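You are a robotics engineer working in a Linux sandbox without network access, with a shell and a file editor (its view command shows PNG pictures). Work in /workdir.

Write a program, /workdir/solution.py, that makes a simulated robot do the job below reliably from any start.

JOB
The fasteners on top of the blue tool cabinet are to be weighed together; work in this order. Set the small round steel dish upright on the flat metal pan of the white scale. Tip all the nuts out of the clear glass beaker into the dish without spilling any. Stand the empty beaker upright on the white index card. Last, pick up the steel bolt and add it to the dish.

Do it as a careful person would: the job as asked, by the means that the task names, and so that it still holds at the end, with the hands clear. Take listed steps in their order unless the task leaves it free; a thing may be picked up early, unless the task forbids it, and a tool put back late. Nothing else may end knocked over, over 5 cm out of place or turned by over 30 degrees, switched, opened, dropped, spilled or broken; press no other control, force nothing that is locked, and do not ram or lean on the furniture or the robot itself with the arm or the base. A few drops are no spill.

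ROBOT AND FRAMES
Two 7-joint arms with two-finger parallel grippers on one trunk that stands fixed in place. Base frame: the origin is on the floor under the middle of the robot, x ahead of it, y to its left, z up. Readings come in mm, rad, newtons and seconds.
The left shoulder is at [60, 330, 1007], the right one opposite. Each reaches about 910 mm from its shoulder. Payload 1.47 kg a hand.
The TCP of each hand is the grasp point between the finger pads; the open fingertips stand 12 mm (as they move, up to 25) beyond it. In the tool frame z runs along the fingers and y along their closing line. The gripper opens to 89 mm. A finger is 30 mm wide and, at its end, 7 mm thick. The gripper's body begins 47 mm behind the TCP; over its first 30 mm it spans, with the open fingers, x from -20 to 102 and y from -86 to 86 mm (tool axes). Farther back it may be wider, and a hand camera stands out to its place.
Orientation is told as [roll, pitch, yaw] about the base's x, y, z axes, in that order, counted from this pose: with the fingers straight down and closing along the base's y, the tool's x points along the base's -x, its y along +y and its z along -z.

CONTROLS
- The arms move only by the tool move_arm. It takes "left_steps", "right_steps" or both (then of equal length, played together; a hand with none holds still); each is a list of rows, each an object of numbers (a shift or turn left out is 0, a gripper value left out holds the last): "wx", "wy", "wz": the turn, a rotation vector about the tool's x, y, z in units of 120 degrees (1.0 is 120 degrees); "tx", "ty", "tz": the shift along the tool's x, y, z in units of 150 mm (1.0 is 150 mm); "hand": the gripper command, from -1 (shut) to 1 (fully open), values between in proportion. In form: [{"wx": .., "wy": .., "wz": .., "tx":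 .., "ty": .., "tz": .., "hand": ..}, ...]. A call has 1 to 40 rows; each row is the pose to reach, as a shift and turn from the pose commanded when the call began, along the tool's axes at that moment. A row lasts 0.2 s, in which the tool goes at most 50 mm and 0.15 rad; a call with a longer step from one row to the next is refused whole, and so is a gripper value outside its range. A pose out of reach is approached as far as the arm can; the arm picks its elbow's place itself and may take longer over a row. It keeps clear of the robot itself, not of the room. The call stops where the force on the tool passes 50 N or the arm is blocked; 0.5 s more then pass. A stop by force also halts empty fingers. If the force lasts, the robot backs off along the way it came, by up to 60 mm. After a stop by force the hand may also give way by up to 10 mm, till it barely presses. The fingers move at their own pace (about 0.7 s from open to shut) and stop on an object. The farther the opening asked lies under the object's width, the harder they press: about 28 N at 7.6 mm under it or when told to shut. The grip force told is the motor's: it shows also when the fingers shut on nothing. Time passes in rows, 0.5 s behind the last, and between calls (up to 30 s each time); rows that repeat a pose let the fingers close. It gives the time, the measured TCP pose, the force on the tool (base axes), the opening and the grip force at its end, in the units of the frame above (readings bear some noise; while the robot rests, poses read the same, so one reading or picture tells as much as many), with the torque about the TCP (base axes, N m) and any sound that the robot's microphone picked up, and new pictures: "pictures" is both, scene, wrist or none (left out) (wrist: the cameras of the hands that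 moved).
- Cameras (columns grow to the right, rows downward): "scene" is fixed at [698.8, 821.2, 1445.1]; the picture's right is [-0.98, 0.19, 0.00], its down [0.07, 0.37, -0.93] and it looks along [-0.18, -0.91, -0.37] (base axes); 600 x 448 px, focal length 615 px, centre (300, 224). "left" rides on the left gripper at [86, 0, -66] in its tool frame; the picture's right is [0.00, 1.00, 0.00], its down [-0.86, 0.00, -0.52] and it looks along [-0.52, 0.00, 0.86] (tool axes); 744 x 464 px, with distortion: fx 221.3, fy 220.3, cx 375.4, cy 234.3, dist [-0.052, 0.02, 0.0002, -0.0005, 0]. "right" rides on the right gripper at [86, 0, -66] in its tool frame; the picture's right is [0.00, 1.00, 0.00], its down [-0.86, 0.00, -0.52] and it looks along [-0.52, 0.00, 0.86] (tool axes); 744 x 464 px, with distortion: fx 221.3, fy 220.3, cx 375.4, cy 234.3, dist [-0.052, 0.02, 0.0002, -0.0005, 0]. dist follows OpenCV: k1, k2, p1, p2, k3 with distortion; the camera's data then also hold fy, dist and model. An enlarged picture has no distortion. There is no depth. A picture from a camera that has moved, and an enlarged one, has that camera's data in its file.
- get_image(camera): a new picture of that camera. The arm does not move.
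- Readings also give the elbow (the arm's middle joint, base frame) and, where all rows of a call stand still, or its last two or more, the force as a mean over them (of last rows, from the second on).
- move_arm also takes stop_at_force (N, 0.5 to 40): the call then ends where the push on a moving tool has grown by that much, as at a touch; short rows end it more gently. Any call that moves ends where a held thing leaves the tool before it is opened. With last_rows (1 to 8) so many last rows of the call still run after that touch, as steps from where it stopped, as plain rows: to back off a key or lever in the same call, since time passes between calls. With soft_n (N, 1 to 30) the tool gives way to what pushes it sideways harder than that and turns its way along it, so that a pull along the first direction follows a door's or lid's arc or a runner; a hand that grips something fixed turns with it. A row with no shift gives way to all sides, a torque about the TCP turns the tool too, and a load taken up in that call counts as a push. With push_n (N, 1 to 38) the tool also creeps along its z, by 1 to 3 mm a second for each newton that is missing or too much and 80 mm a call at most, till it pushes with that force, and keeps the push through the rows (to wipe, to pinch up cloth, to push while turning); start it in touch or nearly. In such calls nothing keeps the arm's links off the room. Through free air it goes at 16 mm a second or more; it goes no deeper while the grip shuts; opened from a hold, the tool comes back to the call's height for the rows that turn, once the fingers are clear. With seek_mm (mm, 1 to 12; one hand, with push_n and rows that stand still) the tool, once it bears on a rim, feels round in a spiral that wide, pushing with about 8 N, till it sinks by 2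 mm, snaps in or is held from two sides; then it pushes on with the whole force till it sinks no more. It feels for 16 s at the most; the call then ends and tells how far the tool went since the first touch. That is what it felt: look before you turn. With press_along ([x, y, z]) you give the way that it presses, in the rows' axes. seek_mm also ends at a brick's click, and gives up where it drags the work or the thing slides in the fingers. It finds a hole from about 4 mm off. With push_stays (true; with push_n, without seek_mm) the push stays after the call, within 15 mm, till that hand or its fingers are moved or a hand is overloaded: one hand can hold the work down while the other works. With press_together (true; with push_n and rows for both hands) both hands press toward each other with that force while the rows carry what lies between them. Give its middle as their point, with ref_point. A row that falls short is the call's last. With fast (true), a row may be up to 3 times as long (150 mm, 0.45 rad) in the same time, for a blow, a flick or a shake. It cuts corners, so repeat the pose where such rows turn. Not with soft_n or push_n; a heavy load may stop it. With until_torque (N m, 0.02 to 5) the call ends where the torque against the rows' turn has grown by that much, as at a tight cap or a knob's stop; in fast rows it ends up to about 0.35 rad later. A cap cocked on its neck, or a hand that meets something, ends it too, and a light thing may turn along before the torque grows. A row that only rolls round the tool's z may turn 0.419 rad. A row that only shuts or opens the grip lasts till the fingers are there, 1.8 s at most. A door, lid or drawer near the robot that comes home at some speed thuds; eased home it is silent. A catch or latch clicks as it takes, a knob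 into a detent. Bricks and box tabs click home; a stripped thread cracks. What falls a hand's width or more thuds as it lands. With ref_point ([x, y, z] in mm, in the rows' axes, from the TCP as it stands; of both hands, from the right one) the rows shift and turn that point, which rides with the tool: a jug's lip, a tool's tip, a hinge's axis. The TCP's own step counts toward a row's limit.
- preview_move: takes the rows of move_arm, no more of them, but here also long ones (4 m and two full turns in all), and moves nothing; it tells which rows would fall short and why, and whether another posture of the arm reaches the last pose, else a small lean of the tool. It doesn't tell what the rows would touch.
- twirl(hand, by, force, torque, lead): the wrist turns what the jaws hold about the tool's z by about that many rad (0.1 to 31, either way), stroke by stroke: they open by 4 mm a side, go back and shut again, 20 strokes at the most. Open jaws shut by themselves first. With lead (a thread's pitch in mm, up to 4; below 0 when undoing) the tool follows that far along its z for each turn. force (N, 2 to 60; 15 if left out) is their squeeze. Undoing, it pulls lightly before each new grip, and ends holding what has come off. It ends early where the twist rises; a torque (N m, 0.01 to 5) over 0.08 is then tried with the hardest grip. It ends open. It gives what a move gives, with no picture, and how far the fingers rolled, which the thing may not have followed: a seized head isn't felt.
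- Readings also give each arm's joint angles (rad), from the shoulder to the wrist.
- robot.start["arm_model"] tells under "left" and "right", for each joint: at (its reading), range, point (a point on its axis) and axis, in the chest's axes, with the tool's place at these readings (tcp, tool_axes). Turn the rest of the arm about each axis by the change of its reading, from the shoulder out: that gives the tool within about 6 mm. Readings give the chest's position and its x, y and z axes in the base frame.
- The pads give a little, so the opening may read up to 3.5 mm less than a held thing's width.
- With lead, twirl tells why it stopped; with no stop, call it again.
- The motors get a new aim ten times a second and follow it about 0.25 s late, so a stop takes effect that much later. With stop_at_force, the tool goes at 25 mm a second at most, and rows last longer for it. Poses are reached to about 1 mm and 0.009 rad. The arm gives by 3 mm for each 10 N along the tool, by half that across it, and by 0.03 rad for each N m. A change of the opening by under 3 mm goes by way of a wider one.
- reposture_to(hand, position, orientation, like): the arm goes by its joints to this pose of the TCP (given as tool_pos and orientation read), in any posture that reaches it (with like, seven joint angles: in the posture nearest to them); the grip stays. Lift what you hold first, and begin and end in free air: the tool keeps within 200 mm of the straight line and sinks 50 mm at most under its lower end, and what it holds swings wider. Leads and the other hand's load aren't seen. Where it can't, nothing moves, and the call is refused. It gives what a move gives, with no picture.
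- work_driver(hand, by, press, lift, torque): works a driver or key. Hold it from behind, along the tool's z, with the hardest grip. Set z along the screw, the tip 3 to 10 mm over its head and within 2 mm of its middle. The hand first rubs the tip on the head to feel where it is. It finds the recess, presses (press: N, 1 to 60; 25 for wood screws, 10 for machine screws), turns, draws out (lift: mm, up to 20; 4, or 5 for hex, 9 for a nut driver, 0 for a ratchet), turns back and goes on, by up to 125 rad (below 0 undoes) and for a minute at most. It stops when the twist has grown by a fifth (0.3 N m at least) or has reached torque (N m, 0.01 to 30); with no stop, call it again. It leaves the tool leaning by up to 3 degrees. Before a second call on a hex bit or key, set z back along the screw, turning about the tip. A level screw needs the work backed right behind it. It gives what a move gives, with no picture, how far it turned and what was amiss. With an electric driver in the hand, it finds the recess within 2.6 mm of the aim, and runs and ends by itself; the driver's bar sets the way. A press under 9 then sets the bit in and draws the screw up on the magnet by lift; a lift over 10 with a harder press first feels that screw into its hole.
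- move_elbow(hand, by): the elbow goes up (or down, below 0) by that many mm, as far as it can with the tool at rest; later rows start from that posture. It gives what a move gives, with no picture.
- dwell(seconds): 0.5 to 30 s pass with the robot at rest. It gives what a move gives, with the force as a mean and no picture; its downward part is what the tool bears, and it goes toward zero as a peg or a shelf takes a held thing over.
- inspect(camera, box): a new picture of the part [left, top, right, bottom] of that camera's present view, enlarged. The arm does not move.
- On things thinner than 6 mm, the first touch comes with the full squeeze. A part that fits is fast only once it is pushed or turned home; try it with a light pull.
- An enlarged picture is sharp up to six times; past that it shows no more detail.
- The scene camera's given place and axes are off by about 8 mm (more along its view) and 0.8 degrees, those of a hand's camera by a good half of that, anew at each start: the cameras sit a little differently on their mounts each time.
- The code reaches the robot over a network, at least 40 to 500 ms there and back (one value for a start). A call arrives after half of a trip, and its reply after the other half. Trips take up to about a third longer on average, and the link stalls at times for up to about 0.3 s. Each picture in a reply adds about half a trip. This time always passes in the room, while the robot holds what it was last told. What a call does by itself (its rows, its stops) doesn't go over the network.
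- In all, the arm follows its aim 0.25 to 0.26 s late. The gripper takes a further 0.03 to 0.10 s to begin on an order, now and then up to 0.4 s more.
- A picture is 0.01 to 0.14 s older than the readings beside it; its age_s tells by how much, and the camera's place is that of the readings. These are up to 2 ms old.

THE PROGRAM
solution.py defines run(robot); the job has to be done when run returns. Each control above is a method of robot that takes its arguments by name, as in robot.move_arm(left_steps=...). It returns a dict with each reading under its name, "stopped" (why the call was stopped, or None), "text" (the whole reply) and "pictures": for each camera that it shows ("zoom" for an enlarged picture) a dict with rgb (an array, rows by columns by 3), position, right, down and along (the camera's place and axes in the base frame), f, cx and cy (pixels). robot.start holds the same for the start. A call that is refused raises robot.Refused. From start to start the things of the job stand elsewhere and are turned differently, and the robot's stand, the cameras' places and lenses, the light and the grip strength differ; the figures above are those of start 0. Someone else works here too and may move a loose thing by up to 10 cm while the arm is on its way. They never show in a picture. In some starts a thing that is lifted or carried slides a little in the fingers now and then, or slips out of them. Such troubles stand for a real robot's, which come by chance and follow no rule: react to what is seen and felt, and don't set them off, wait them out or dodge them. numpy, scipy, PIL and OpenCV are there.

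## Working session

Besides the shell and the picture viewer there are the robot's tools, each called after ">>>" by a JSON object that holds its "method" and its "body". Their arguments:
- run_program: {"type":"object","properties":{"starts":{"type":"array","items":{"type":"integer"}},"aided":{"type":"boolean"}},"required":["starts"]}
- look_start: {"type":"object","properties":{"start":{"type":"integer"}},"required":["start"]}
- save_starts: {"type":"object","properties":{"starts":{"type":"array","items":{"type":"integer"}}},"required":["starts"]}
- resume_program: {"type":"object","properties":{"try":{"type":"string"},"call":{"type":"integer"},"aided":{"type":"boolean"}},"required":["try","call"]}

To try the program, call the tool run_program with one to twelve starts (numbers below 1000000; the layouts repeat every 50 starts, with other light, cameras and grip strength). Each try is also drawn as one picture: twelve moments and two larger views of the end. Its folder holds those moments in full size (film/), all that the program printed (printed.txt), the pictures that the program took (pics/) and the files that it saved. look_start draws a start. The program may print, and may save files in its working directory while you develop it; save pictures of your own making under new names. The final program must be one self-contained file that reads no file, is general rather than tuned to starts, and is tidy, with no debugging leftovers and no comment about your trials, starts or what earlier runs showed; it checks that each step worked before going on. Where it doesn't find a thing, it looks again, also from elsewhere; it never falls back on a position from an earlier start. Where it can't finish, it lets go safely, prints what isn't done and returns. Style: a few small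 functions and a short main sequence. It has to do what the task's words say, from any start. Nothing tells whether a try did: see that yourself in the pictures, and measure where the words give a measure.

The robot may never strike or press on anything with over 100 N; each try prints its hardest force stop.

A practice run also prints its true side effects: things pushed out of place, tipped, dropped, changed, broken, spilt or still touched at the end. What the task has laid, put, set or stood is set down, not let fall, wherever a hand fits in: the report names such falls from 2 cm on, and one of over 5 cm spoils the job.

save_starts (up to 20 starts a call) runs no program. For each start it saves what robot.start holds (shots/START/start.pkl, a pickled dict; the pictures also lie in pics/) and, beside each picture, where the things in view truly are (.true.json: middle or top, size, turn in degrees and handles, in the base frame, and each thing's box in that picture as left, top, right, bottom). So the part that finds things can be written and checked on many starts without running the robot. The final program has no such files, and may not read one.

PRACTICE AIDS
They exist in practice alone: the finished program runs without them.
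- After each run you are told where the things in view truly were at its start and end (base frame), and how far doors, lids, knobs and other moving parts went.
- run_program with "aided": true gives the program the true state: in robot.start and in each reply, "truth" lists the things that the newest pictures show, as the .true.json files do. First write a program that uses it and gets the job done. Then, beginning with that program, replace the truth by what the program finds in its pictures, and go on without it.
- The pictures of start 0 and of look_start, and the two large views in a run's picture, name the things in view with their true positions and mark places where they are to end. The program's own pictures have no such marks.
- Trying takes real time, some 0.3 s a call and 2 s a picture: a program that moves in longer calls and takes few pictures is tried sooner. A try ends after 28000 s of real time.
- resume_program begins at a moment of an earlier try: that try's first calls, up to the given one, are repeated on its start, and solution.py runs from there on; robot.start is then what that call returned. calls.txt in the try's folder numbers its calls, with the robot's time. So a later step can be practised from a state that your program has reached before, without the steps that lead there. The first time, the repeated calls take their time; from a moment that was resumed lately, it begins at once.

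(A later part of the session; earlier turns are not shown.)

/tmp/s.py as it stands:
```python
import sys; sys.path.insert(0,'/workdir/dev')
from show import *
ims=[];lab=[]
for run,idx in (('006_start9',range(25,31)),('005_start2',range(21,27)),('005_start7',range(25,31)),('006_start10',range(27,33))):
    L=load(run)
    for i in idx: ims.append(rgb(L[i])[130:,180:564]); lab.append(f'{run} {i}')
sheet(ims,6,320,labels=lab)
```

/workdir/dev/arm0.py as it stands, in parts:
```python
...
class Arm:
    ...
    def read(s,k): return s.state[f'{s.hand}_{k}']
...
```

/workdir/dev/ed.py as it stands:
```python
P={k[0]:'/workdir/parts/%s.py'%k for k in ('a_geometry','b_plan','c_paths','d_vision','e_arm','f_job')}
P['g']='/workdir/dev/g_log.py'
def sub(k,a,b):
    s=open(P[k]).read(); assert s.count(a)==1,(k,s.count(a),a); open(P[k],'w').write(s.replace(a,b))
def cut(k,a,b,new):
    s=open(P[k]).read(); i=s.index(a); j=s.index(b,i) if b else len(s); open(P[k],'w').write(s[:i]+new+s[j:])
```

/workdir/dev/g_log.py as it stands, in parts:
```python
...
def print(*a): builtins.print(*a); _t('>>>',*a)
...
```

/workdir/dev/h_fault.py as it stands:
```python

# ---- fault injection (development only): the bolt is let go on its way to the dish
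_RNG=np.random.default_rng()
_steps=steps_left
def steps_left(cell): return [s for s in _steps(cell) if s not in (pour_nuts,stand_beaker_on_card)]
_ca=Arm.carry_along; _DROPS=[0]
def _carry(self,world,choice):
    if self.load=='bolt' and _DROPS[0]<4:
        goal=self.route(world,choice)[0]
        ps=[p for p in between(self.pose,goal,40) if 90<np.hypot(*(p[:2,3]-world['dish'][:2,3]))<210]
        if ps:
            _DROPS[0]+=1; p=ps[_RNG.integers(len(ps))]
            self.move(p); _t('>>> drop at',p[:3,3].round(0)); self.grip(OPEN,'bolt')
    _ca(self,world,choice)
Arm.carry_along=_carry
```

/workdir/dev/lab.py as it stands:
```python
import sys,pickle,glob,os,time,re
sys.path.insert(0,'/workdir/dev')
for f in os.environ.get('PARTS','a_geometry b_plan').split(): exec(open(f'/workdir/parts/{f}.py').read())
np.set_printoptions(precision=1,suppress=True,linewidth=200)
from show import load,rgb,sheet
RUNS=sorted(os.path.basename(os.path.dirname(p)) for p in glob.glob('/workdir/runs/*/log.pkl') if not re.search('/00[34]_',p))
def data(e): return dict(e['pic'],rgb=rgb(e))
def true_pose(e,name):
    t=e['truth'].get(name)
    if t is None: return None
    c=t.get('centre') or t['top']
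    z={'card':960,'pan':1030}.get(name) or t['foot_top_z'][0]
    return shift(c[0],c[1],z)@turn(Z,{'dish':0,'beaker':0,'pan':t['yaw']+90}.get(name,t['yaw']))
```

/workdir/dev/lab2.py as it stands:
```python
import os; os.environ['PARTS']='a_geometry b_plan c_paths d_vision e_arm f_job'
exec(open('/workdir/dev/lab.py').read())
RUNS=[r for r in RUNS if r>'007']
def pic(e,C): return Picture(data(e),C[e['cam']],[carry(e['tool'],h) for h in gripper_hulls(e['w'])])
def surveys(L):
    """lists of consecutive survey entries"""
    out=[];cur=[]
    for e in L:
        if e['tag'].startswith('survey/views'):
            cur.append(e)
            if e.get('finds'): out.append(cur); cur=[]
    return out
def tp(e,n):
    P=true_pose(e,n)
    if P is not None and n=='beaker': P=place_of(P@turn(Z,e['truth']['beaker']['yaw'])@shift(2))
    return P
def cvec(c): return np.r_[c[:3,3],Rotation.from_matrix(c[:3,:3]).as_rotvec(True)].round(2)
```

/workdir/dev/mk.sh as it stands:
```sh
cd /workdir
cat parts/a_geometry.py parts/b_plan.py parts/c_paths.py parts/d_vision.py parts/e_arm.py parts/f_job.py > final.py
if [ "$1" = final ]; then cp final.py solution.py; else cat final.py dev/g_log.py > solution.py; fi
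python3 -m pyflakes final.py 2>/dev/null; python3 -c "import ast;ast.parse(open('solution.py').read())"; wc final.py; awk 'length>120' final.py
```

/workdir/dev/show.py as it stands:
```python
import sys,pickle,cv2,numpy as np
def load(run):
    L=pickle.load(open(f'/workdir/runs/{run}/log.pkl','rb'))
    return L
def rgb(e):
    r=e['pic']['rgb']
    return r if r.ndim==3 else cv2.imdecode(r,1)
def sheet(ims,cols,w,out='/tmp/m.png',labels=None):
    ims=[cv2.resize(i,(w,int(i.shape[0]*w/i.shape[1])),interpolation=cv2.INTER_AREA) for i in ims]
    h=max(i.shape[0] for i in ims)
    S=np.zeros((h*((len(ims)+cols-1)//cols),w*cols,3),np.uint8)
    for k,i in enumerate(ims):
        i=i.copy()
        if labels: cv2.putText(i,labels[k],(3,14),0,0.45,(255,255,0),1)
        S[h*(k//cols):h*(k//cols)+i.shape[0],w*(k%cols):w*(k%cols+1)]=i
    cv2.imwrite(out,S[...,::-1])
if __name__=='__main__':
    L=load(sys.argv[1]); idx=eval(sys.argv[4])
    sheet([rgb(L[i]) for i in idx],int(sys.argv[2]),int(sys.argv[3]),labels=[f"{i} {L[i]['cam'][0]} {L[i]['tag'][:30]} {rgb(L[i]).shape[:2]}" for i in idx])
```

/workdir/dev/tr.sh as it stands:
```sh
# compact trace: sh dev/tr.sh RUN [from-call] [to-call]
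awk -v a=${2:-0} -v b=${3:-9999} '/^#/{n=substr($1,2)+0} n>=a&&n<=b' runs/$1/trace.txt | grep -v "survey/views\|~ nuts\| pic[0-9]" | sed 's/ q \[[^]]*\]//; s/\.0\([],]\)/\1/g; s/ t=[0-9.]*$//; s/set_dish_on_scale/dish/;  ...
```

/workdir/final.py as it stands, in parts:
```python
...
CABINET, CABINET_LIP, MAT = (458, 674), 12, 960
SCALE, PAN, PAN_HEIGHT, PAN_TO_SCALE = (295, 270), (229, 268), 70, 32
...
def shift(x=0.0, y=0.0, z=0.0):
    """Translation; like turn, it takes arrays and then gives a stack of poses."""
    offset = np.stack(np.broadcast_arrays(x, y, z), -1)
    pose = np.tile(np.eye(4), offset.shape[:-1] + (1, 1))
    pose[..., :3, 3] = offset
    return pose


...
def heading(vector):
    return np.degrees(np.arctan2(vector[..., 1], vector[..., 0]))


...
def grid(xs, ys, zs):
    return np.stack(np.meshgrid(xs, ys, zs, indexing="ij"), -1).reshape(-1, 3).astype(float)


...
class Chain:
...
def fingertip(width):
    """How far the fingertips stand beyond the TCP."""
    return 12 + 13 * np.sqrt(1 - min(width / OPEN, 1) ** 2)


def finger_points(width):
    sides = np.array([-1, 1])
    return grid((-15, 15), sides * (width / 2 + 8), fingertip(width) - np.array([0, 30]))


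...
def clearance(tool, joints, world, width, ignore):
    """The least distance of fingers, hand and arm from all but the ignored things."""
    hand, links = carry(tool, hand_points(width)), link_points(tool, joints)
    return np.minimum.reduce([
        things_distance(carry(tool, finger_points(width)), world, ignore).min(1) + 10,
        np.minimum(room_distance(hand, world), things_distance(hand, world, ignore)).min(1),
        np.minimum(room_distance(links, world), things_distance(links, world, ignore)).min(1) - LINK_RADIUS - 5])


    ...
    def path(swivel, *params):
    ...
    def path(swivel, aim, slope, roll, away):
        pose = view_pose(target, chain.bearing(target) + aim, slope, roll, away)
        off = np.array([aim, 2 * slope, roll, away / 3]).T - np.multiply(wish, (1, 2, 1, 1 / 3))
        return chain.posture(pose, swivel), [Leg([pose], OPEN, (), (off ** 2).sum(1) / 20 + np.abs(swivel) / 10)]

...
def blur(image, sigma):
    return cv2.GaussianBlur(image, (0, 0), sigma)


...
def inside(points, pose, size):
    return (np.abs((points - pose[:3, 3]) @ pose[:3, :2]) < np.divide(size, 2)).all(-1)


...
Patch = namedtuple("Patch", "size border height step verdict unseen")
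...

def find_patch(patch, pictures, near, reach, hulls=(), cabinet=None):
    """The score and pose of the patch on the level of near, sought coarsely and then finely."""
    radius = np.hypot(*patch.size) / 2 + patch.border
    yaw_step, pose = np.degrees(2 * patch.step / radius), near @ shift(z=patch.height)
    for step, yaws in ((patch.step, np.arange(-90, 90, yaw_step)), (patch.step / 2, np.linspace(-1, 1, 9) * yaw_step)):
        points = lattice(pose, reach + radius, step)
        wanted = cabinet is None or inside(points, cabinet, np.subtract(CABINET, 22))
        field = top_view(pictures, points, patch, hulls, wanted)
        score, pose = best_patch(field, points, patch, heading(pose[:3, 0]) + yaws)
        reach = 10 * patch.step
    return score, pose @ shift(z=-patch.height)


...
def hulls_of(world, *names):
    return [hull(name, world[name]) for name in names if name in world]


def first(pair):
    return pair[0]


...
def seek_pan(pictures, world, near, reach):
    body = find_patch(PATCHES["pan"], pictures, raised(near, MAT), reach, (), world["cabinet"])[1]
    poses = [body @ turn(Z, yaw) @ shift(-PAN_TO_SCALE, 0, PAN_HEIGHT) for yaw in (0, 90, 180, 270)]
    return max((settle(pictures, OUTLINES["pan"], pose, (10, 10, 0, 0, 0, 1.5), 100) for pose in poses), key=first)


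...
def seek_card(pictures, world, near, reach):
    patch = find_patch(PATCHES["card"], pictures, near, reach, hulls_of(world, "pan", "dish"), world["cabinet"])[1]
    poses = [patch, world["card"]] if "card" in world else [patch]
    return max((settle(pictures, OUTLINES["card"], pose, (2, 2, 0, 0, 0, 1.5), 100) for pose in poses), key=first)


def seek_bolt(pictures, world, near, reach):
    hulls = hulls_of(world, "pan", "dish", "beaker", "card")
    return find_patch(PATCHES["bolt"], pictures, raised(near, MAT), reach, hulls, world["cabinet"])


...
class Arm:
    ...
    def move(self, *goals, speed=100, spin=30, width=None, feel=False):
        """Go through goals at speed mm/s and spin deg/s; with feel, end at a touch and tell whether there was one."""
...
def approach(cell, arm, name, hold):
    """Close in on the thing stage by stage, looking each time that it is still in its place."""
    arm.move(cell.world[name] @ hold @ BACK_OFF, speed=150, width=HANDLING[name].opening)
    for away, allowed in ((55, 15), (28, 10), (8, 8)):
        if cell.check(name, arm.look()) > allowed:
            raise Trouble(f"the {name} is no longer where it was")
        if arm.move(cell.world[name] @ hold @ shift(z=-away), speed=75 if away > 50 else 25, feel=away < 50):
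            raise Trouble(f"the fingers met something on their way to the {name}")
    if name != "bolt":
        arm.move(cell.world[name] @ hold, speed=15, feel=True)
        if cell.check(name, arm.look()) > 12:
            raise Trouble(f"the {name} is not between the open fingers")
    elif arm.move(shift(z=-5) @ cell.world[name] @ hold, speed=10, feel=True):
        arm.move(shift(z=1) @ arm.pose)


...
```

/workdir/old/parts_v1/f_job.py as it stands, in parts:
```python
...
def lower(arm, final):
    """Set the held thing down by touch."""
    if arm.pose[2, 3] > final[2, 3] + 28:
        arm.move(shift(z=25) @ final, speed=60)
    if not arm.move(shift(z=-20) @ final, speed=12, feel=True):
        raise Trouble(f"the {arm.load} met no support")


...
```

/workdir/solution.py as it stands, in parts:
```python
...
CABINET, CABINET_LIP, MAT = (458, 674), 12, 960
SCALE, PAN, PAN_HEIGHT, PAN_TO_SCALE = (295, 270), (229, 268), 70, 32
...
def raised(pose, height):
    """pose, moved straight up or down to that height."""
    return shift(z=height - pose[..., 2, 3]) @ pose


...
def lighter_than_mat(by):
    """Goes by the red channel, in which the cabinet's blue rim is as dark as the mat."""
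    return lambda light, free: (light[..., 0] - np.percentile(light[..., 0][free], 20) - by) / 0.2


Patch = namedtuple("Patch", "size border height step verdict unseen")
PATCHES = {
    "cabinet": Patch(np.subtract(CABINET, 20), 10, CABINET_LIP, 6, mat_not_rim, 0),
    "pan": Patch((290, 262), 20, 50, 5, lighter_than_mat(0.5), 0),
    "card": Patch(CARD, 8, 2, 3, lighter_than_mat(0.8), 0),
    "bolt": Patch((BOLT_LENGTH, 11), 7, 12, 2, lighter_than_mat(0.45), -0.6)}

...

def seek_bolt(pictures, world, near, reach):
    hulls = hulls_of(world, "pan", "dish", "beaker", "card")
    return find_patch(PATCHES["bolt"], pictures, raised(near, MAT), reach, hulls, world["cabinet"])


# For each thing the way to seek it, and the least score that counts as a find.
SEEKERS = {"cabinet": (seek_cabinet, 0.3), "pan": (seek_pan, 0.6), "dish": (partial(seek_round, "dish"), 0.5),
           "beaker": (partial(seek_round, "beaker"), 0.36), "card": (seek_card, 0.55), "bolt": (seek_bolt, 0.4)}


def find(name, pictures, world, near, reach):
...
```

```bash
cd /workdir && grep "~ bolt\|drop at" runs/012_start71/trace.txt | tail -14; grep "plan bolt" runs/012_start71/trace.txt;  grep "^#14[3-6] " runs/012_start71/trace.txt | cut -c1-170; sh dev/tr.sh 012_start71 188 200 | cut -c1-130; python3 - <<'EOF'
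import sys; sys.path.insert(0,'/workdir/dev')
from show import *
L=load('012_start71'); i=[k for k,e in enumerate(L) if e['call'] in (144,189,191,193)]
M=load('012_start72'); N=load('012_start69')
sheet([rgb(L[k]) for k in i[:2]]+[rgb(L[-18]),rgb(M[-24]),rgb(M[-21]),rgb(N[-23])],3,520)
EOF
```

```text
      ~ bolt [577, -164, 966] yaw 22.0 tilt 120
      ~ bolt [577, -163, 1096] yaw 22.0 tilt 119
      ~ bolt [645, 23, 1110] yaw 29.0 tilt 120
>>> drop at [ 635.   18. 1134.]
      ~ bolt [647, -30, 966] yaw -109.0 tilt 120
      ~ bolt [645, -30, 1094] yaw -108.0 tilt 119
      ~ bolt [653, 0, 1098] yaw -103.0 tilt 120
>>> drop at [ 648.    5. 1125.]
      ~ bolt [621, 34, 967] yaw 48.0 tilt 60
      ~ bolt [623, 32, 967] yaw 48.0 tilt 60
      ~ bolt [622, 30, 1092] yaw 46.0 tilt 77
      ~ bolt [659, 94, 1102] yaw 40.0 tilt 77
>>> drop at [ 649.   88. 1130.]
      ~ bolt [673, 84, 1038] yaw -11.0 tilt 60
      plan bolt y=330 None
      plan bolt y=-330 cost 25 [[-178.0, 23.0]]
      plan bolt y=330 cost 34 [[67.0, 0.0]]
      plan bolt y=-330 cost 24 [[-180.0, 19.0]]
      plan bolt y=330 cost 36 [[115.0, 8.0]]
      plan bolt y=-330 cost 56 [[-100.0, 27.0]]
      plan bolt y=330 cost 57 [[56.0, 10.0]]
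      plan bolt y=-330 cost 63 [[-171.0, 11.0]]
      plan bolt y=330 cost 61 [[52.0, 7.0]]
      plan bolt y=-330 cost 65 [[-171.0, 17.0]]
      plan bolt y=330 cost 66 [[93.0, 5.0]]
      plan bolt y=-330 cost 64 [[180.0, 13.0]]
#143 290.2 add_bolt/pick_up/approach l [601.5, 36.0, 1078.6] F [0.4, -0.1, -0.6] w 28.2 q [1.0, 0.5, -0.7, 1.3, 0.2, 1.4, -1.8]  
#144 pic50 add_bolt/pick_up/approach left f=212
#145 291.9 add_bolt/pick_up/approach l [606.8, 36.2, 1056.0] F [-7.3, 1.3, 18.8] w 29.3 q [1.0, 0.5, -0.7, 1.3, 0.2, 1.3, -1.8]  
#146 294.0 free_hands/rise l [519.6, 83.1, 1167.1] F [0.1, 0.8, 0.6] w 27.8 q [1.2, 0.1, -0.7, 1.4, -0.0, 1.5, -1.7]  
#188 377.5 add_bolt/pick_up/approach r [580.2, -16.4, 1062.4] F [-0.4, 0.2, -0.6] w 28.0  
  find bolt n=1 0.60 [621, 35, 960] yaw 52 err 1 
#190 379.5 add_bolt/pick_up/approach r [594.3, 0.7, 1033.1] F [0.4, -0.9, -0.2] w 28.0  
  find bolt n=1 0.64 [620, 34, 960] yaw 52 err 1 
#192 381.9 add_bolt/pick_up/approach r [604.5, 13.8, 1011.3] F [-0.6, 0, -0.9] w 27.6  
  find bolt n=1 0.66 [620, 33, 960] yaw 51 err 2 
#194 384.1 add_bolt/pick_up/approach r [612, 22, 995.7] F [-0.2, -0.6, 0.1] w 27.6  
#195 385.8 add_bolt/pick_up/approach r [614.3, 23.6, 988.9] F [-0.2, -0.2, -0.3] w 27.6 TOUCH 
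#196 386.6 add_bolt/pick_up/approach r [614.1, 23.4, 989.8] F [0.8, 0.2, -0.8] w 28.1  
#197 387.7 add_bolt/pick_up/grip r [614.1, 23.5, 990.1] F [0.1, 0.5, -0.3] w 10.1  
  ~ bolt [623, 32, 967] yaw 48.0 tilt 60
#198 390.4 add_bolt/pick_up r [614.4, 23.7, 1120.2] F [0.1, 0.3, 0.3] w 9.4  
  ~ bolt [622, 30, 1092] yaw 46.0 tilt 77
#199 392.6 add_bolt/_carry r [648.9, 86.5, 1129.4] F [0.4, 0, 0.6] w 9.4  
  ~ bolt [659, 94, 1102] yaw 40.0 tilt 77
>>> drop at [ 649.   88. 1130.]
#200 394.0 add_bolt/_carry/grip r [649.2, 86.5, 1129.4] F [0.5, 0, -0.3] w 88.8  
  ~ bolt [673, 84, 1038] yaw -11.0 tilt 60
>>> Looking again: the bolt is not between the fingers
```

View /tmp/m.png

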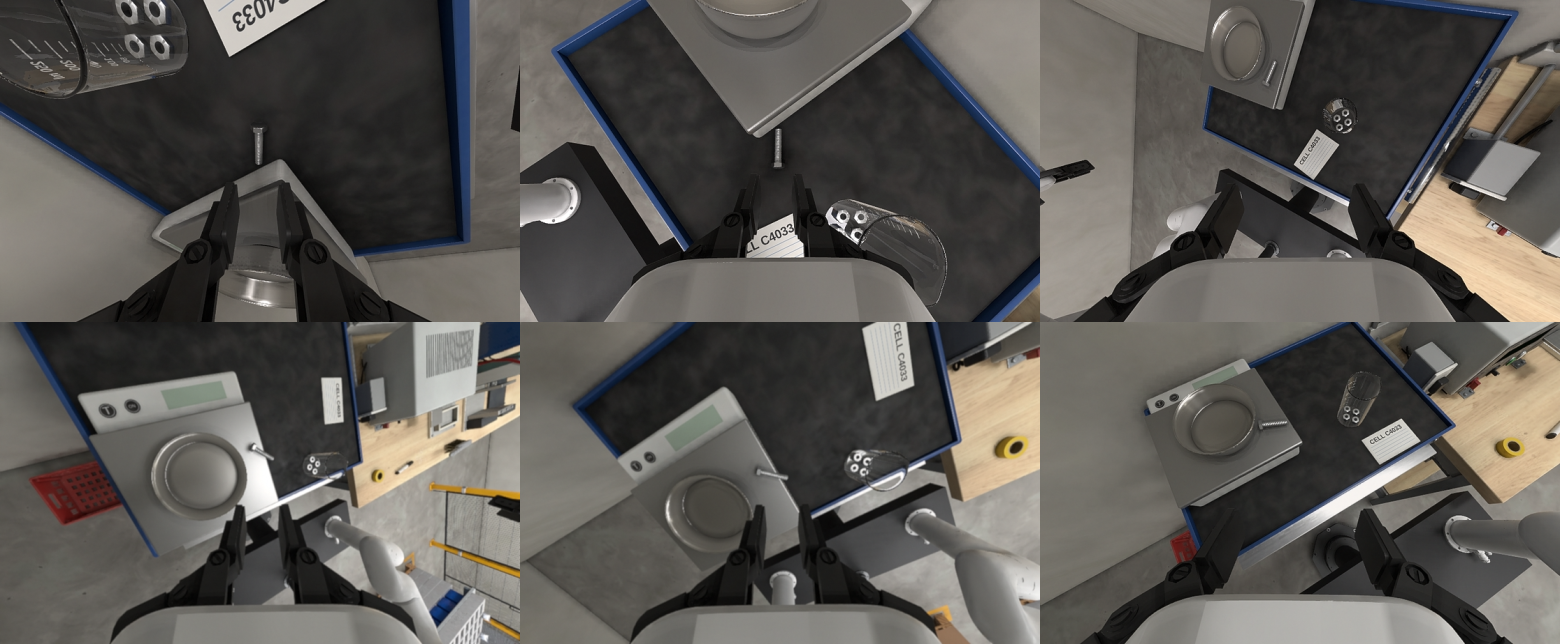

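```bash
cd /workdir && python3 - <<'EOF'
exec(open('dev/ed.py').read())
sub('b',"return grid((-15, 15), sides * (width / 2 + 8), fingertip(width) - np.array([0, 30]))","return grid((-15, 0, 15), sides * (width / 2 + 8), fingertip(width) - np.array([0, 14, 28]))")
sub('b',"world, ignore).min(1) + 10,","world, ignore).min(1) + 5,")
sub('f',"""        if arm.move(cell.world[name] @ hold @ shift(z=-away), speed=75 if away > 50 else 25, feel=away < 50):""","""        if arm.move(cell.world[name] @ hold @ shift(z=-away), speed=25, feel=True):""")
sub('d','''def find_patch(patch, pictures, near, reach, hulls=(), cabinet=None):
    """The score and pose of the patch on the level of near, sought coarsely and then finely."""''','''def find_patch(patch, pictures, near, reach, hulls=(), ground=None):
    """The score and pose of the patch on the level of near, within the rectangle ground; coarsely, then finely."""''')
sub('d',"wanted = cabinet is None or inside(points, cabinet, np.subtract(CABINET, 22))","wanted = ground is None or inside(points, *ground)")
sub('d','''reach, (), world["cabinet"])[1]''','''reach, (), mat_of(world))[1]''')
sub('d','''hulls_of(world, "pan", "dish"), world["cabinet"])[1]''','''hulls_of(world, "pan", "dish"), mat_of(world))[1]''')
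sub('d','''def first(pair):''','''def mat_of(world):
    return world["cabinet"], np.subtract(CABINET, 22)


def first(pair):''')
sub('d','''reach, hulls, world["cabinet"])''','''reach, hulls, mat_of(world))''')
EOF
cat > /tmp/t3.py <<'EOF'
exec(open('/workdir/dev/lab2.py').read())
def mk(level,sig):
    def unlike(light, free):
        gray, weight = light.mean(-1), np.float32(free)
        return blur(np.abs(gray - blur(gray * weight, sig) / (blur(weight, sig) + 1e-6))*weight, 1) / level - 1
    return unlike
CASES=[]
for run in RUNS:
    if not run.startswith(('011','012')): continue
    L=load(run); S=surveys(L)
    for s in (S[1:] if run.startswith('012') else S[-1:]):
        e=s[-1]; F={f['name']:f for f in e['finds']}
        if 'dish' not in F or F['dish']['pose'][2,3]<1000: continue
        C={}
        for x in L:
            for f in x.get('finds',[]): C[x['cam']]=f['corr']
        for x in s: C.setdefault(x['cam'],np.eye(4))
        w=dict(e['finds'][-1]['world']); b=e['truth']['bolt']
        on=1030<b['centre'][2]<1042
        if on or len([c for c in CASES if not c[3]])<14: CASES.append((run,[pic(x,C) for x in s],w,on,b))
for level,sig,size,border in ((0.06,3,(58,11),7),(0.06,2,(58,13),7),(0.04,2,(58,13),7),(0.1,3,(58,13),7)):
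    P=Patch(size,border,10,2,mk(level,sig),-0.6); pos=[];neg=[]
    for run,pics,w,on,b in CASES:
        sc,pose=find_patch(P,pics,w['pan'],140,hulls_of(w,'dish'),(w['pan'],np.subtract(PAN,16)))
        (pos if on else neg).append((round(float(sc),2),int(np.hypot(*(pose[:2,3]-b['centre'][:2]))),int((heading(pose[:3,0])-b['yaw']+90)%180-90)) if on else round(float(sc),2))
    print(level,sig,size,pos,'neg',max(neg),np.median(neg))
EOF
OMP_NUM_THREADS=1 python3 /tmp/t3.py
```

```text
0.06 3 (58, 11) [(0.42, 5, -4), (0.44, 5, -12), (0.46, 6, -2), (0.4, 5, -1), (0.4, 233, -78), (0.4, 5, -3), (0.33, 12, -14), (0.34, 12, -17), (0.33, 14, -8)] neg 0.19 0.14
0.06 2 (58, 13) [(0.4, 3, -7), (0.44, 5, -5), (0.4, 7, -5), (0.45, 4, 0), (0.42, 4, 2), (0.41, 5, -3), (0.27, 12, -10), (0.28, 10, -15), (0.25, 12, -9)] neg 0.11 0.07500000000000001
0.04 2 (58, 13) [(0.44, 7, -13), (0.47, 6, -13), (0.46, 5, -5), (0.46, 4, -3), (0.34, 232, -78), (0.44, 5, -3), (0.33, 12, -15), (0.35, 12, -18), (0.33, 14, -10)] neg 0.14 0.11
0.1 3 (58, 13) [(0.39, 4, -5), (0.41, 4, -3), (0.38, 5, -5), (0.39, 4, 0), (0.36, 5, 0), (0.36, 1, 8), (0.25, 11, -12), (0.27, 11, -15), (0.24, 12, -10)] neg 0.09 0.06
```

```bash
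cd /workdir && python3 - <<'EOF'
s=open('/tmp/t3.py').read()
s=s[:s.index('for level,sig')]+'''
def mk2(level):
    def unlike(light, free):
        return np.hypot(*np.gradient(light.mean(-1))) / level - 1
    return unlike
for nm,v,size,border,un in (('d',mk(0.05,2),(60,18),7,-0.6),('d',mk(0.04,1.5),(60,16),8,-0.3),('g',mk2(0.03),(60,16),8,-0.6),('g',mk2(0.02),(60,16),8,-0.3),('g',mk2(0.03),(60,16),8,0)):
    P=Patch(size,border,9,2,v,un); pos=[];neg=[]
    for run,pics,w,on,b in CASES:
        sc,pose=find_patch(P,pics,w['pan'],140,hulls_of(w,'dish'),(w['pan'],np.subtract(PAN,16)))
        (pos if on else neg).append((round(float(sc),2),int(np.hypot(*(pose[:2,3]-b['centre'][:2]))),int((heading(pose[:3,0])-b['yaw']+90)%180-90)) if on else round(float(sc),2))
    print(nm,size,pos,'neg',max(neg),np.median(neg))
'''
open('/tmp/t3.py','w').write(s)
EOF
OMP_NUM_THREADS=1 python3 /tmp/t3.py
```

```text
d (60, 18) [(0.45, 6, -6), (0.47, 4, -5), (0.45, 3, -4), (0.5, 2, 2), (0.47, 3, 1), (0.47, 2, 3), (0.3, 12, -8), (0.31, 11, -14), (0.3, 13, -3)] neg 0.11 0.07500000000000001
d (60, 16) [(0.38, 3, -6), (0.4, 2, -5), (0.37, 3, -4), (0.49, 2, 2), (0.48, 2, 1), (0.46, 2, 3), (0.26, 8, -6), (0.27, 7, -10), (0.25, 8, -4)] neg 0.13 0.1
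g (60, 16) [(0.44, 4, -13), (0.46, 6, -10), (0.45, 7, 0), (0.47, 4, -2), (0.47, 5, -1), (0.45, 5, -2), (0.36, 14, -10), (0.22, 195, 84), (0.33, 17, -22)] neg 0.18 0.11499999999999999
g (60, 16) [(0.39, 6, -14), (0.41, 4, -14), (0.38, 4, 0), (0.41, 6, -3), (0.41, 5, -2), (0.38, 5, -3), (0.22, 202, -85), (0.3, 195, 84), (0.32, 16, -28)] neg 0.23 0.165
g (60, 16) [(0.37, 2, -13), (0.38, 3, -10), (0.36, 7, 0), (0.42, 5, -2), (0.41, 4, -1), (0.39, 4, -3), (0.33, 9, -7), (0.16, 188, 75), (0.32, 11, -3)] neg 0.17 0.15
```

```bash
cd /workdir && python3 - <<'EOF'
exec(open('dev/ed.py').read())
sub('d','''Patch = namedtuple(''','''def rougher_than_pan(light, free):
    gray, weight = light.mean(-1), np.float32(free)
    smooth = blur(gray * weight, 2) / (blur(weight, 2) + 1e-6)
    return blur(np.abs(gray - smooth) * weight, 1) / 0.05 - 1


Patch = namedtuple(''')
sub('d','''lighter_than_mat(0.45), -0.6)}''','''lighter_than_mat(0.45), -0.6),
    "bolt on pan": Patch((60, 18), 7, 9, 2, rougher_than_pan, -0.6)}''')
cut('d','def seek_bolt','# For each thing the way','''def seek_bolt(pictures, world, near, reach):
    """On the mat, or on the pan if it has fallen there; against the steel it scores lower."""
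    hulls, pan = hulls_of(world, "dish", "beaker"), (world["pan"], np.subtract(PAN, 16))
    score, pose = find_patch(PATCHES["bolt on pan"], pictures, raised(near, MAT + PAN_HEIGHT), reach, hulls, pan)
    hulls += hulls_of(world, "pan", "card")
    on_mat = find_patch(PATCHES["bolt"], pictures, raised(near, MAT), reach, hulls, mat_of(world))
    return max(on_mat, (1.6 * score, pose), key=first)


''')
EOF
cat > /tmp/t4.py <<'EOF'
exec(open('/workdir/dev/lab2.py').read())
out=[]
for run in RUNS:
    if run<'010': continue
    L=load(run)
    for e in L:
        for f in e.get('finds',[]):
            if f['name']=='bolt' and f['n']==1:
                P=pic(e,{e['cam']:f['corr']}); w=f['world']
                sc,pose=find_patch(PATCHES['bolt on pan'],[P],raised(f['near'],1030),130,hulls_of(w,'dish','beaker'),(w['pan'],np.subtract(PAN,16)))
                out.append((round(1.6*float(sc),2),round(float(f['score']),2),run,e['call']))
print(len(out),sorted(out)[-6:])
EOF
OMP_NUM_THREADS=1 python3 /tmp/t4.py; sh dev/mk.sh && sed -i 's/90<np.hypot(\*(p\[:2,3\]-world\[.dish.\]\[:2,3\]))<210/95<np.hypot(*(p[:2,3]-world["dish"][:2,3]))<175/' dev/h_fault.py && cat dev/h_fault.py >> solution.py; tail -9 solution.py | head -3
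```

```text
115 [(0.51, 0.56, '010_start58', 83), (0.52, 0.76, '010_start53', 168), (0.53, 0.62, '010_start58', 81), (0.53, 0.67, '010_start58', 79), (0.55, 0.59, '012_start70', 46), (0.58, 0.77, '011_start68', 85)]
 1120  6251 51171 final.py
def _carry(self,world,choice):
    if self.load=='bolt' and _DROPS[0]<4:
        goal=self.route(world,choice)[0]
```

>>> {"method": "run_program", "body": {"starts": [69,71,72,73], "aided": true}}

```text
start 69: the program ran to its end; ended at 735 s after 300 calls; force stops 0; side effects: none; picture: runs/013_start69/film.png
truly, at the start (base frame, mm): steel parts dish middle [756.0, -146.0, 981.0], turned 91.0 degrees; bench scale pan top [633.0, 190.0, 1030.0], turned -90.0 degrees; lab beaker middle [553.0, -112.0, 1007.0], turned 90.0 degrees; card top [441.0, -157.0, 962.0], turned 85.0 degrees; bolt middle [586.0, -16.0, 969.0], turned -146.0 degrees; nut dish top [756.0, -146.0, 974.0], turned 91.0 degrees; index card middle [441.0, -157.0, 961.0], turned -91.0 degrees
truly, at the end (base frame, mm): steel parts dish middle [632.0, 196.0, 1051.0], turned 113.0 degrees; bench scale pan top [633.0, 190.0, 1030.0], turned -90.0 degrees; lab beaker middle [553.0, -112.0, 1007.0], turned 90.0 degrees; nut middle [553.0, -95.0, 968.0], turned 90.0 degrees; nut middle [553.0, -125.0, 968.0], turned 90.0 degrees; nut middle [534.0, -110.0, 968.0], turned 90.0 degrees; nut middle [572.0, -110.0, 968.0], turned 90.0 degrees; card top [441.0, -157.0, 962.0], turned 85.0 degrees; bolt middle [655.0, 207.0, 1053.0], turned -114.0 degrees; nut dish top [632.0, 196.0, 1044.0], turned 113.0 degrees; insulating tape middle [248.0, -540.0, 869.0], turned -90.0 degrees; tester power switch middle [476.0, -555.0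, 910.0], turned to -30.0 degrees (shut -30.0, open 30.0); tester mode dial middle [477.0, -647.0, 910.0], turned to -66.0 degrees (shut -66.0, open 66.0); cell tester plug middle [536.0, -445.0, 916.0], turned -90.0 degrees; marker pen middle [218.0, -750.0, 869.0], turned -82.0 degrees; tester start button middle [481.0, -725.0, 910.0], slid to -0.0 (shut 0.0, open 4.0)
truly, parts that move: tester power switch turns from -30 (shut) to 30 (open) degrees: -30 at the start, -30 to -30 on the way, -30 at the end; tester mode dial turns from -66 (shut) to 66 (open) degrees: -66 at the start, -66 to -66 on the way, -66 at the end; tester start button slides from 0 (shut) to 4 (open) mm: -0 at the start, -0 to -0 on the way, -0 at the end; scale power key slides from 0 (shut) to 2 (open) mm: -0 at the start, -0 to -0 on the way, -0 at the end; scale tare key slides from 0 (shut) to 2 (open) mm: -0 at the start, -0 to -0 on the way, -0 at the end; top tool cabinet drawer slides from 0 (shut) to 375 (open) mm: 0 at the start, 0 to 0 on the way, 0 at the end; first aid cabinet door turns from 0 (shut) to 105 (open) degrees: 0 at the start, 0 to 0 on the way, 0 at the end; second tool cabinet drawer slides from 0 (shut) to 375 (open) mm: 0 at the start, 0 to 0 on the way, 0 at the end
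57 add_bolt/_carry/grip None ['heard: thud']
Looking again: the bolt is not between the fingers
Looking again: the bolt is not between the fingers
Looking again: the bolt is not between the fingers
Looking again: the bolt is not between the fingers
Looking again: the bolt is not between the fingers
Looking again: the bolt is no longer where it was
Looking again: the bolt is not between the fingers
Looking again: stopped in row 1 (left hand): the held thing left the tool; the commanded pose is now the measured one
Giving up: the bolt was not found
Not done: add bolt

start 71: the program ran to its end; ended at 516 s after 242 calls; force stops 0; side effects: none; picture: runs/013_start71/film.png
truly, at the start (base frame, mm): steel parts dish middle [787.0, -163.0, 981.0], turned 43.0 degrees; bench scale pan top [713.0, 190.0, 1031.0], turned -90.0 degrees; lab beaker middle [633.0, -112.0, 1007.0], turned 90.0 degrees; card top [518.0, -76.0, 962.0], turned 163.0 degrees; bolt middle [617.0, -245.0, 969.0], turned 22.0 degrees; nut dish top [787.0, -163.0, 974.0], turned 43.0 degrees; index card middle [518.0, -76.0, 961.0], turned -13.0 degrees
truly, at the end (base frame, mm): steel parts dish middle [706.0, 177.0, 1052.0], turned 62.0 degrees; bench scale pan top [713.0, 190.0, 1031.0], turned -90.0 degrees; lab beaker middle [633.0, -112.0, 1007.0], turned 90.0 degrees; card top [518.0, -76.0, 962.0], turned 163.0 degrees; bolt middle [741.0, -101.0, 969.0], turned 17.0 degrees; nut dish top [706.0, 177.0, 1045.0], turned 62.0 degrees; index card middle [518.0, -76.0, 961.0], turned -13.0 degrees; top tool cabinet drawer middle [569.0, 20.0, 872.0], slid to 0.0 (shut 0.0, open 375.0); bench scale middle [745.0, 190.0, 996.0], turned 90.0 degrees; second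 tool cabinet drawer middle [569.0, 20.0, 779.0], slid to 0.0 (shut 0.0, open 375.0); cell tester plug middle [586.0, -445.0, 916.0], turned -90.0 degrees; scale power key middle [861.0, 255.0, 1016.0], slid to -0.0 (shut 0.0, open 2.0); cell tester cord middle [656.0, -475.0, 870.0]; third tool cabinet drawer middle [569.0, 20.0, 685.0], slid to 0.0 (shut 0.0, open 375.0); scale tare key middle [861.0, 290.0, 1016.0], slid to -0.0 (shut 0.0, open 2.0)
truly, parts that move: tester power switch turns from -30 (shut) to 30 (open) degrees: -30 at the start, -30 to -30 on the way, -30 at the end; tester mode dial turns from -66 (shut) to 66 (open) degrees: -66 at the start, -66 to -66 on the way, -66 at the end; top tool cabinet drawer slides from 0 (shut) to 375 (open) mm: 0 at the start, 0 to 0 on the way, 0 at the end; scale power key slides from 0 (shut) to 2 (open) mm: -0 at the start, -0 to -0 on the way, -0 at the end; scale tare key slides from 0 (shut) to 2 (open) mm: -0 at the start, -0 to -0 on the way, -0 at the end; first aid cabinet door turns from 0 (shut) to 105 (open) degrees: 0 at the start, 0 to 0 on the way, 0 at the end; second tool cabinet drawer slides from 0 (shut) to 375 (open) mm: 0 at the start, 0 to 0 on the way, 0 at the end; third tool cabinet drawer slides from 0 (shut) to 375 (open) mm: 0 at the start, 0 to 0 on the way, 0 at the end
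56 add_bolt/_carry/grip None ['heard: thud']
Looking again: the bolt is not between the fingers
Looking again: the bolt is not between the fingers
Looking again: stopped in row 3 (right hand): the held thing left the tool; the commanded pose is now the measured one
Looking again: the bolt is not between the fingers
Looking again: stopped in row 3 (right hand): the held thing left the tool; the commanded pose is now the measured one
Looking again: the bolt is not between the fingers
Looking again: stopped in row 3 (right hand): the held thing left the tool; the commanded pose is now the measured one
Looking again: the bolt is not between the fingers
Looking again: stopped in row 3 (right hand): the held thing left the tool; the commanded pose is now the measured one
Looking again: the bolt is not between the fingers
Looking again: stopped in row 3 (right hand): the held thing left the tool; the commanded pose is now the measured one
Looking again: the bolt is not between the fingers
The hands are not cleared away: stopped in row 3 (right hand): the held thing left the tool; the commanded pose is now the measured one
Not done: add bolt

start 72: the program ran to its end; ended at 822 s after 368 calls; force stops 0; side effects: none; picture: runs/013_start72/film.png
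truly, at the start (base frame, mm): steel parts dish middle [811.0, -88.0, 981.0], turned 12.0 degrees; bench scale pan top [579.0, 190.0, 1030.0], turned -90.0 degrees; lab beaker middle [499.0, -112.0, 1007.0], turned 90.0 degrees; card top [663.0, -234.0, 962.0], turned -12.0 degrees; bolt middle [539.0, 5.0, 969.0], turned -156.0 degrees; nut dish top [811.0, -88.0, 974.0], turned 12.0 degrees; bench scale middle [611.0, 190.0, 995.0], turned 90.0 degrees; index card middle [663.0, -234.0, 961.0], turned 172.0 degrees
truly, at the end (base frame, mm): steel parts dish middle [579.0, 192.0, 1051.0], turned 51.0 degrees; bench scale pan top [579.0, 190.0, 1030.0], turned -90.0 degrees; lab beaker middle [499.0, -112.0, 1007.0], turned 90.0 degrees; card top [663.0, -234.0, 962.0], turned -12.0 degrees; bolt middle [548.0, 48.0, 966.0], turned 166.0 degrees; nut dish top [579.0, 192.0, 1044.0], turned 51.0 degrees; insulating tape middle [298.0, -540.0, 869.0], turned -90.0 degrees; tester power switch middle [526.0, -555.0, 910.0], turned to -30.0 degrees (shut -30.0, open 30.0); marker pen middle [268.0, -750.0, 869.0], turned -82.0 degrees; tester mode dial middle [527.0, -647.0, 910.0], turned to -66.0 degrees (shut -66.0, open 66.0); cell tester plug middle [586.0, -445.0, 916.0], turned -90.0 degrees
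truly, parts that move: tester power switch turns from -30 (shut) to 30 (open) degrees: -30 at the start, -30 to -30 on the way, -30 at the end; tester mode dial turns from -66 (shut) to 66 (open) degrees: -66 at the start, -66 to -66 on the way, -66 at the end; scale power key slides from 0 (shut) to 2 (open) mm: -0 at the start, -0 to -0 on the way, -0 at the end; scale tare key slides from 0 (shut) to 2 (open) mm: -0 at the start, -0 to -0 on the way, -0 at the end; top tool cabinet drawer slides from 0 (shut) to 375 (open) mm: 0 at the start, 0 to 0 on the way, 0 at the end; first aid cabinet door turns from 0 (shut) to 105 (open) degrees: 0 at the start, 0 to 0 on the way, 0 at the end; second tool cabinet drawer slides from 0 (shut) to 375 (open) mm: 0 at the start, 0 to 0 on the way, 0 at the end; third tool cabinet drawer slides from 0 (shut) to 375 (open) mm: 0 at the start, 0 to 0 on the way, 0 at the end
Looking again: the bolt is not between the fingers
Looking again: the bolt is not between the fingers
Looking again: the fingers met something on their way to the bolt
Looking again: the fingers met something on their way to the bolt
Looking again: the fingers met something on their way to the bolt
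Looking again: the fingers met something on their way to the bolt
Looking again: the fingers met something on their way to the bolt
Looking again: the fingers met something on their way to the bolt
Looking again: the fingers met something on their way to the bolt
Looking again: the fingers met something on their way to the bolt
Looking again: the fingers met something on their way to the bolt
Looking again: the bolt is not between the fingers
Not done: add bolt

start 73: the program ran to its end; ended at 698 s after 271 calls; force stops 0; side effects: none; picture: runs/013_start73/film.png
truly, at the start (base frame, mm): steel parts dish middle [715.0, -66.0, 981.0], turned 72.0 degrees; bench scale pan top [639.0, 190.0, 1030.0], turned -90.0 degrees; lab beaker middle [559.0, -112.0, 1007.0], turned 90.0 degrees; card top [631.0, -227.0, 962.0], turned 157.0 degrees; bolt middle [496.0, -183.0, 969.0], turned 11.0 degrees; nut dish top [715.0, -66.0, 974.0], turned 72.0 degrees
truly, at the end (base frame, mm): steel parts dish middle [630.0, 191.0, 1051.0], turned 116.0 degrees; bench scale pan top [639.0, 190.0, 1030.0], turned -90.0 degrees; lab beaker middle [559.0, -112.0, 1007.0], turned 90.0 degrees; nut middle [559.0, -125.0, 968.0], turned 90.0 degrees; nut middle [540.0, -110.0, 968.0], turned 90.0 degrees; card top [631.0, -227.0, 962.0], turned 157.0 degrees; bolt middle [646.0, 111.0, 1039.0], turned 7.0 degrees; nut dish top [630.0, 191.0, 1044.0], turned 116.0 degrees; insulating tape middle [298.0, -540.0, 869.0], turned -90.0 degrees; tester power switch middle [526.0, -555.0, 910.0], turned to -30.0 degrees (shut -30.0, open 30.0); marker pen middle [268.0, -750.0, 869.0], turned -82.0 degrees; tester mode dial middle [526.0, -647.0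, 910.0], turned to -66.0 degrees (shut -66.0, open 66.0); cell tester plug middle [586.0, -445.0, 916.0], turned -90.0 degrees
truly, parts that move: tester power switch turns from -30 (shut) to 30 (open) degrees: -30 at the start, -30 to -30 on the way, -30 at the end; tester mode dial turns from -66 (shut) to 66 (open) degrees: -66 at the start, -66 to -66 on the way, -66 at the end; scale power key slides from 0 (shut) to 2 (open) mm: -0 at the start, -0 to -0 on the way, -0 at the end; scale tare key slides from 0 (shut) to 2 (open) mm: -0 at the start, -0 to -0 on the way, -0 at the end; top tool cabinet drawer slides from 0 (shut) to 375 (open) mm: 0 at the start, 0 to 0 on the way, 0 at the end; first aid cabinet door turns from 0 (shut) to 105 (open) degrees: 0 at the start, 0 to 0 on the way, 0 at the end; second tool cabinet drawer slides from 0 (shut) to 375 (open) mm: 0 at the start, 0 to 0 on the way, 0 at the end; third tool cabinet drawer slides from 0 (shut) to 375 (open) mm: 0 at the start, 0 to 0 on the way, 0 at the end
57 add_bolt/_carry/grip None ['heard: thud']
Looking again: the bolt is not between the fingers
Looking again: the bolt is not between the fingers
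Looking again: no hand has a clear way to the bolt
Looking again: no hand has a clear way to the bolt
Looking again: no hand has a clear way to the bolt
Looking again: no hand has a clear way to the bolt
Looking again: no hand has a clear way to the bolt
Looking again: no hand has a clear way to the bolt
Looking again: no hand has a clear way to the bolt
Looking again: no hand has a clear way to the bolt
Looking again: no hand has a clear way to the bolt
Looking again: no hand has a clear way to the bolt
Not done: add bolt
```

```bash
cd /workdir && f(){ sh dev/tr.sh $1 $2 $3 | grep -v "find \(pan\|dish\|beaker\|card\)\|bring\|rise" | sed 's/add_bolt.//; s/pick_up.//; s/STOPPED stopped/ST/' | cut -c1-118; }; f 013_start71 44 120 | head -64
```

```text
#44 97.7 approach r [575.6, -259.6, 1071.1] F [-0.2, -0.1, 0.5] w 28.0  
  find bolt n=1 0.77 [617, -244, 960] yaw 24 err 1 
#46 100.5 approach r [589.4, -251.6, 1039.7] F [-0.5, 0.6, -0.5] w 28.0  
  find bolt n=1 0.76 [617, -245, 960] yaw 24 err 0 
#48 103.4 approach r [600.5, -250.9, 1015.9] F [0, -0.4, -0.5] w 28.0  
  find bolt n=1 0.73 [616, -244, 960] yaw 25 err 1 
#50 105.9 approach r [608.1, -246.8, 997.5] F [0.4, -0.4, -0.3] w 28.0  
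#51 107.8 approach r [611.3, -244.4, 989.7] F [-1, 0.2, 0.6] w 28.0 TOUCH 
#52 108.6 approach r [610.4, -244.8, 990] F [-0.5, 0, -0.2] w 28.0  
#53 109.7 grip r [610.4, -244.7, 990.1] F [0.3, -0.1, -0.3] w 9.7  
#54 112.3 r [610.7, -245.4, 1119.9] F [0.3, -0.7, -0.4] w 9.7  
  ~ bolt [617, -244, 1099] yaw 24.0 tilt 0
#55 115.9 _carry r [664.5, 32.6, 1138.5] F [-0.1, -0.5, -0.2] w 9.7  
  ~ bolt [675, 38, 1120] yaw 33.0 tilt 17
>>> drop at [ 666.   33. 1137.]
#56 117.3 _carry/grip r [664.4, 33.4, 1138.7] F [-0.8, 0.7, 0.2] w 89.2  ['heard: thud']
  ~ bolt [742, -100, 969] yaw 19.0 tilt 0
>>> Looking again: the bolt is not between the fingers
  find bolt n=8 0.66 [741, -98, 960] yaw 23 err 2 
  plan bolt y=330 None
  plan bolt y=-330 cost 102 [[147, 18]]
#77 166.4 approach r [719.5, -157.7, 1069.4] F [0.4, -0.4, 0] w 27.7  
  find bolt n=1 0.83 [743, -101, 960] yaw 18 err 2 
#79 170.2 approach r [724.9, -140.1, 1038.2] F [-0.8, -0.5, -0.1] w 27.7  
  find bolt n=1 0.82 [742, -102, 960] yaw 17 err 2 
#81 172.8 approach r [732.4, -127.2, 1017] F [0.2, 0.2, -0.3] w 27.7  
  find bolt n=1 0.81 [742, -102, 960] yaw 18 err 2 
#83 175.1 approach r [737.8, -118.2, 1000.4] F [0.1, 0.4, 0.1] w 27.7  
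#84 177.1 approach r [741.4, -115.1, 994.6] F [-0.1, 1, 1.4] w 27.7 TOUCH 
#85 177.8 approach r [741.4, -115.3, 995.2] F [0.6, 0.8, 0.7] w 27.7  
#86 179.1 grip r [741.6, -116, 997.2] F [0.6, -0.4, 2] w 0.0  
>>> Looking again: the bolt is not between the fingers
>>> Looking again: stopped in row 3 (right hand): the held thing left the tool; the commanded pose is now the measured
  find bolt n=8 0.68 [741, -98, 960] yaw 25 err 3 
  plan bolt y=330 None
  plan bolt y=-330 cost 92 [[145, 15]]
#108 224.4 approach r [717.4, -157.4, 1067.9] F [-0.8, 0.7, -1] w 28.1  
  find bolt n=1 0.81 [742, -102, 960] yaw 18 err 1 
#110 227.3 approach r [723.5, -141.3, 1038.9] F [0.4, 0.9, -0.5] w 28.1  
  find bolt n=1 0.82 [743, -102, 960] yaw 19 err 2 
#112 230.0 approach r [734.5, -128, 1018.1] F [-0.2, 0.3, -0.9] w 28.1  
  find bolt n=1 0.82 [742, -102, 960] yaw 18 err 1 
#114 232.6 approach r [736.7, -118, 999.7] F [-0.7, 0.3, -0.2] w 28.1  
#115 234.4 approach r [739.9, -116.9, 994.7] F [0.2, 0.1, 1.2] w 28.1 TOUCH 
#116 235.2 approach r [738.7, -116.4, 994.7] F [-0.2, -0.3, 0] w 28.1  
#117 236.4 grip r [738.8, -116.9, 997.2] F [-0.7, -0.2, 3.6] w 0.1  
>>> Looking again: the bolt is not between the fingers
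>>> Looking again: stopped in row 3 (right hand): the held thing left the tool; the commanded pose is now the measured
```

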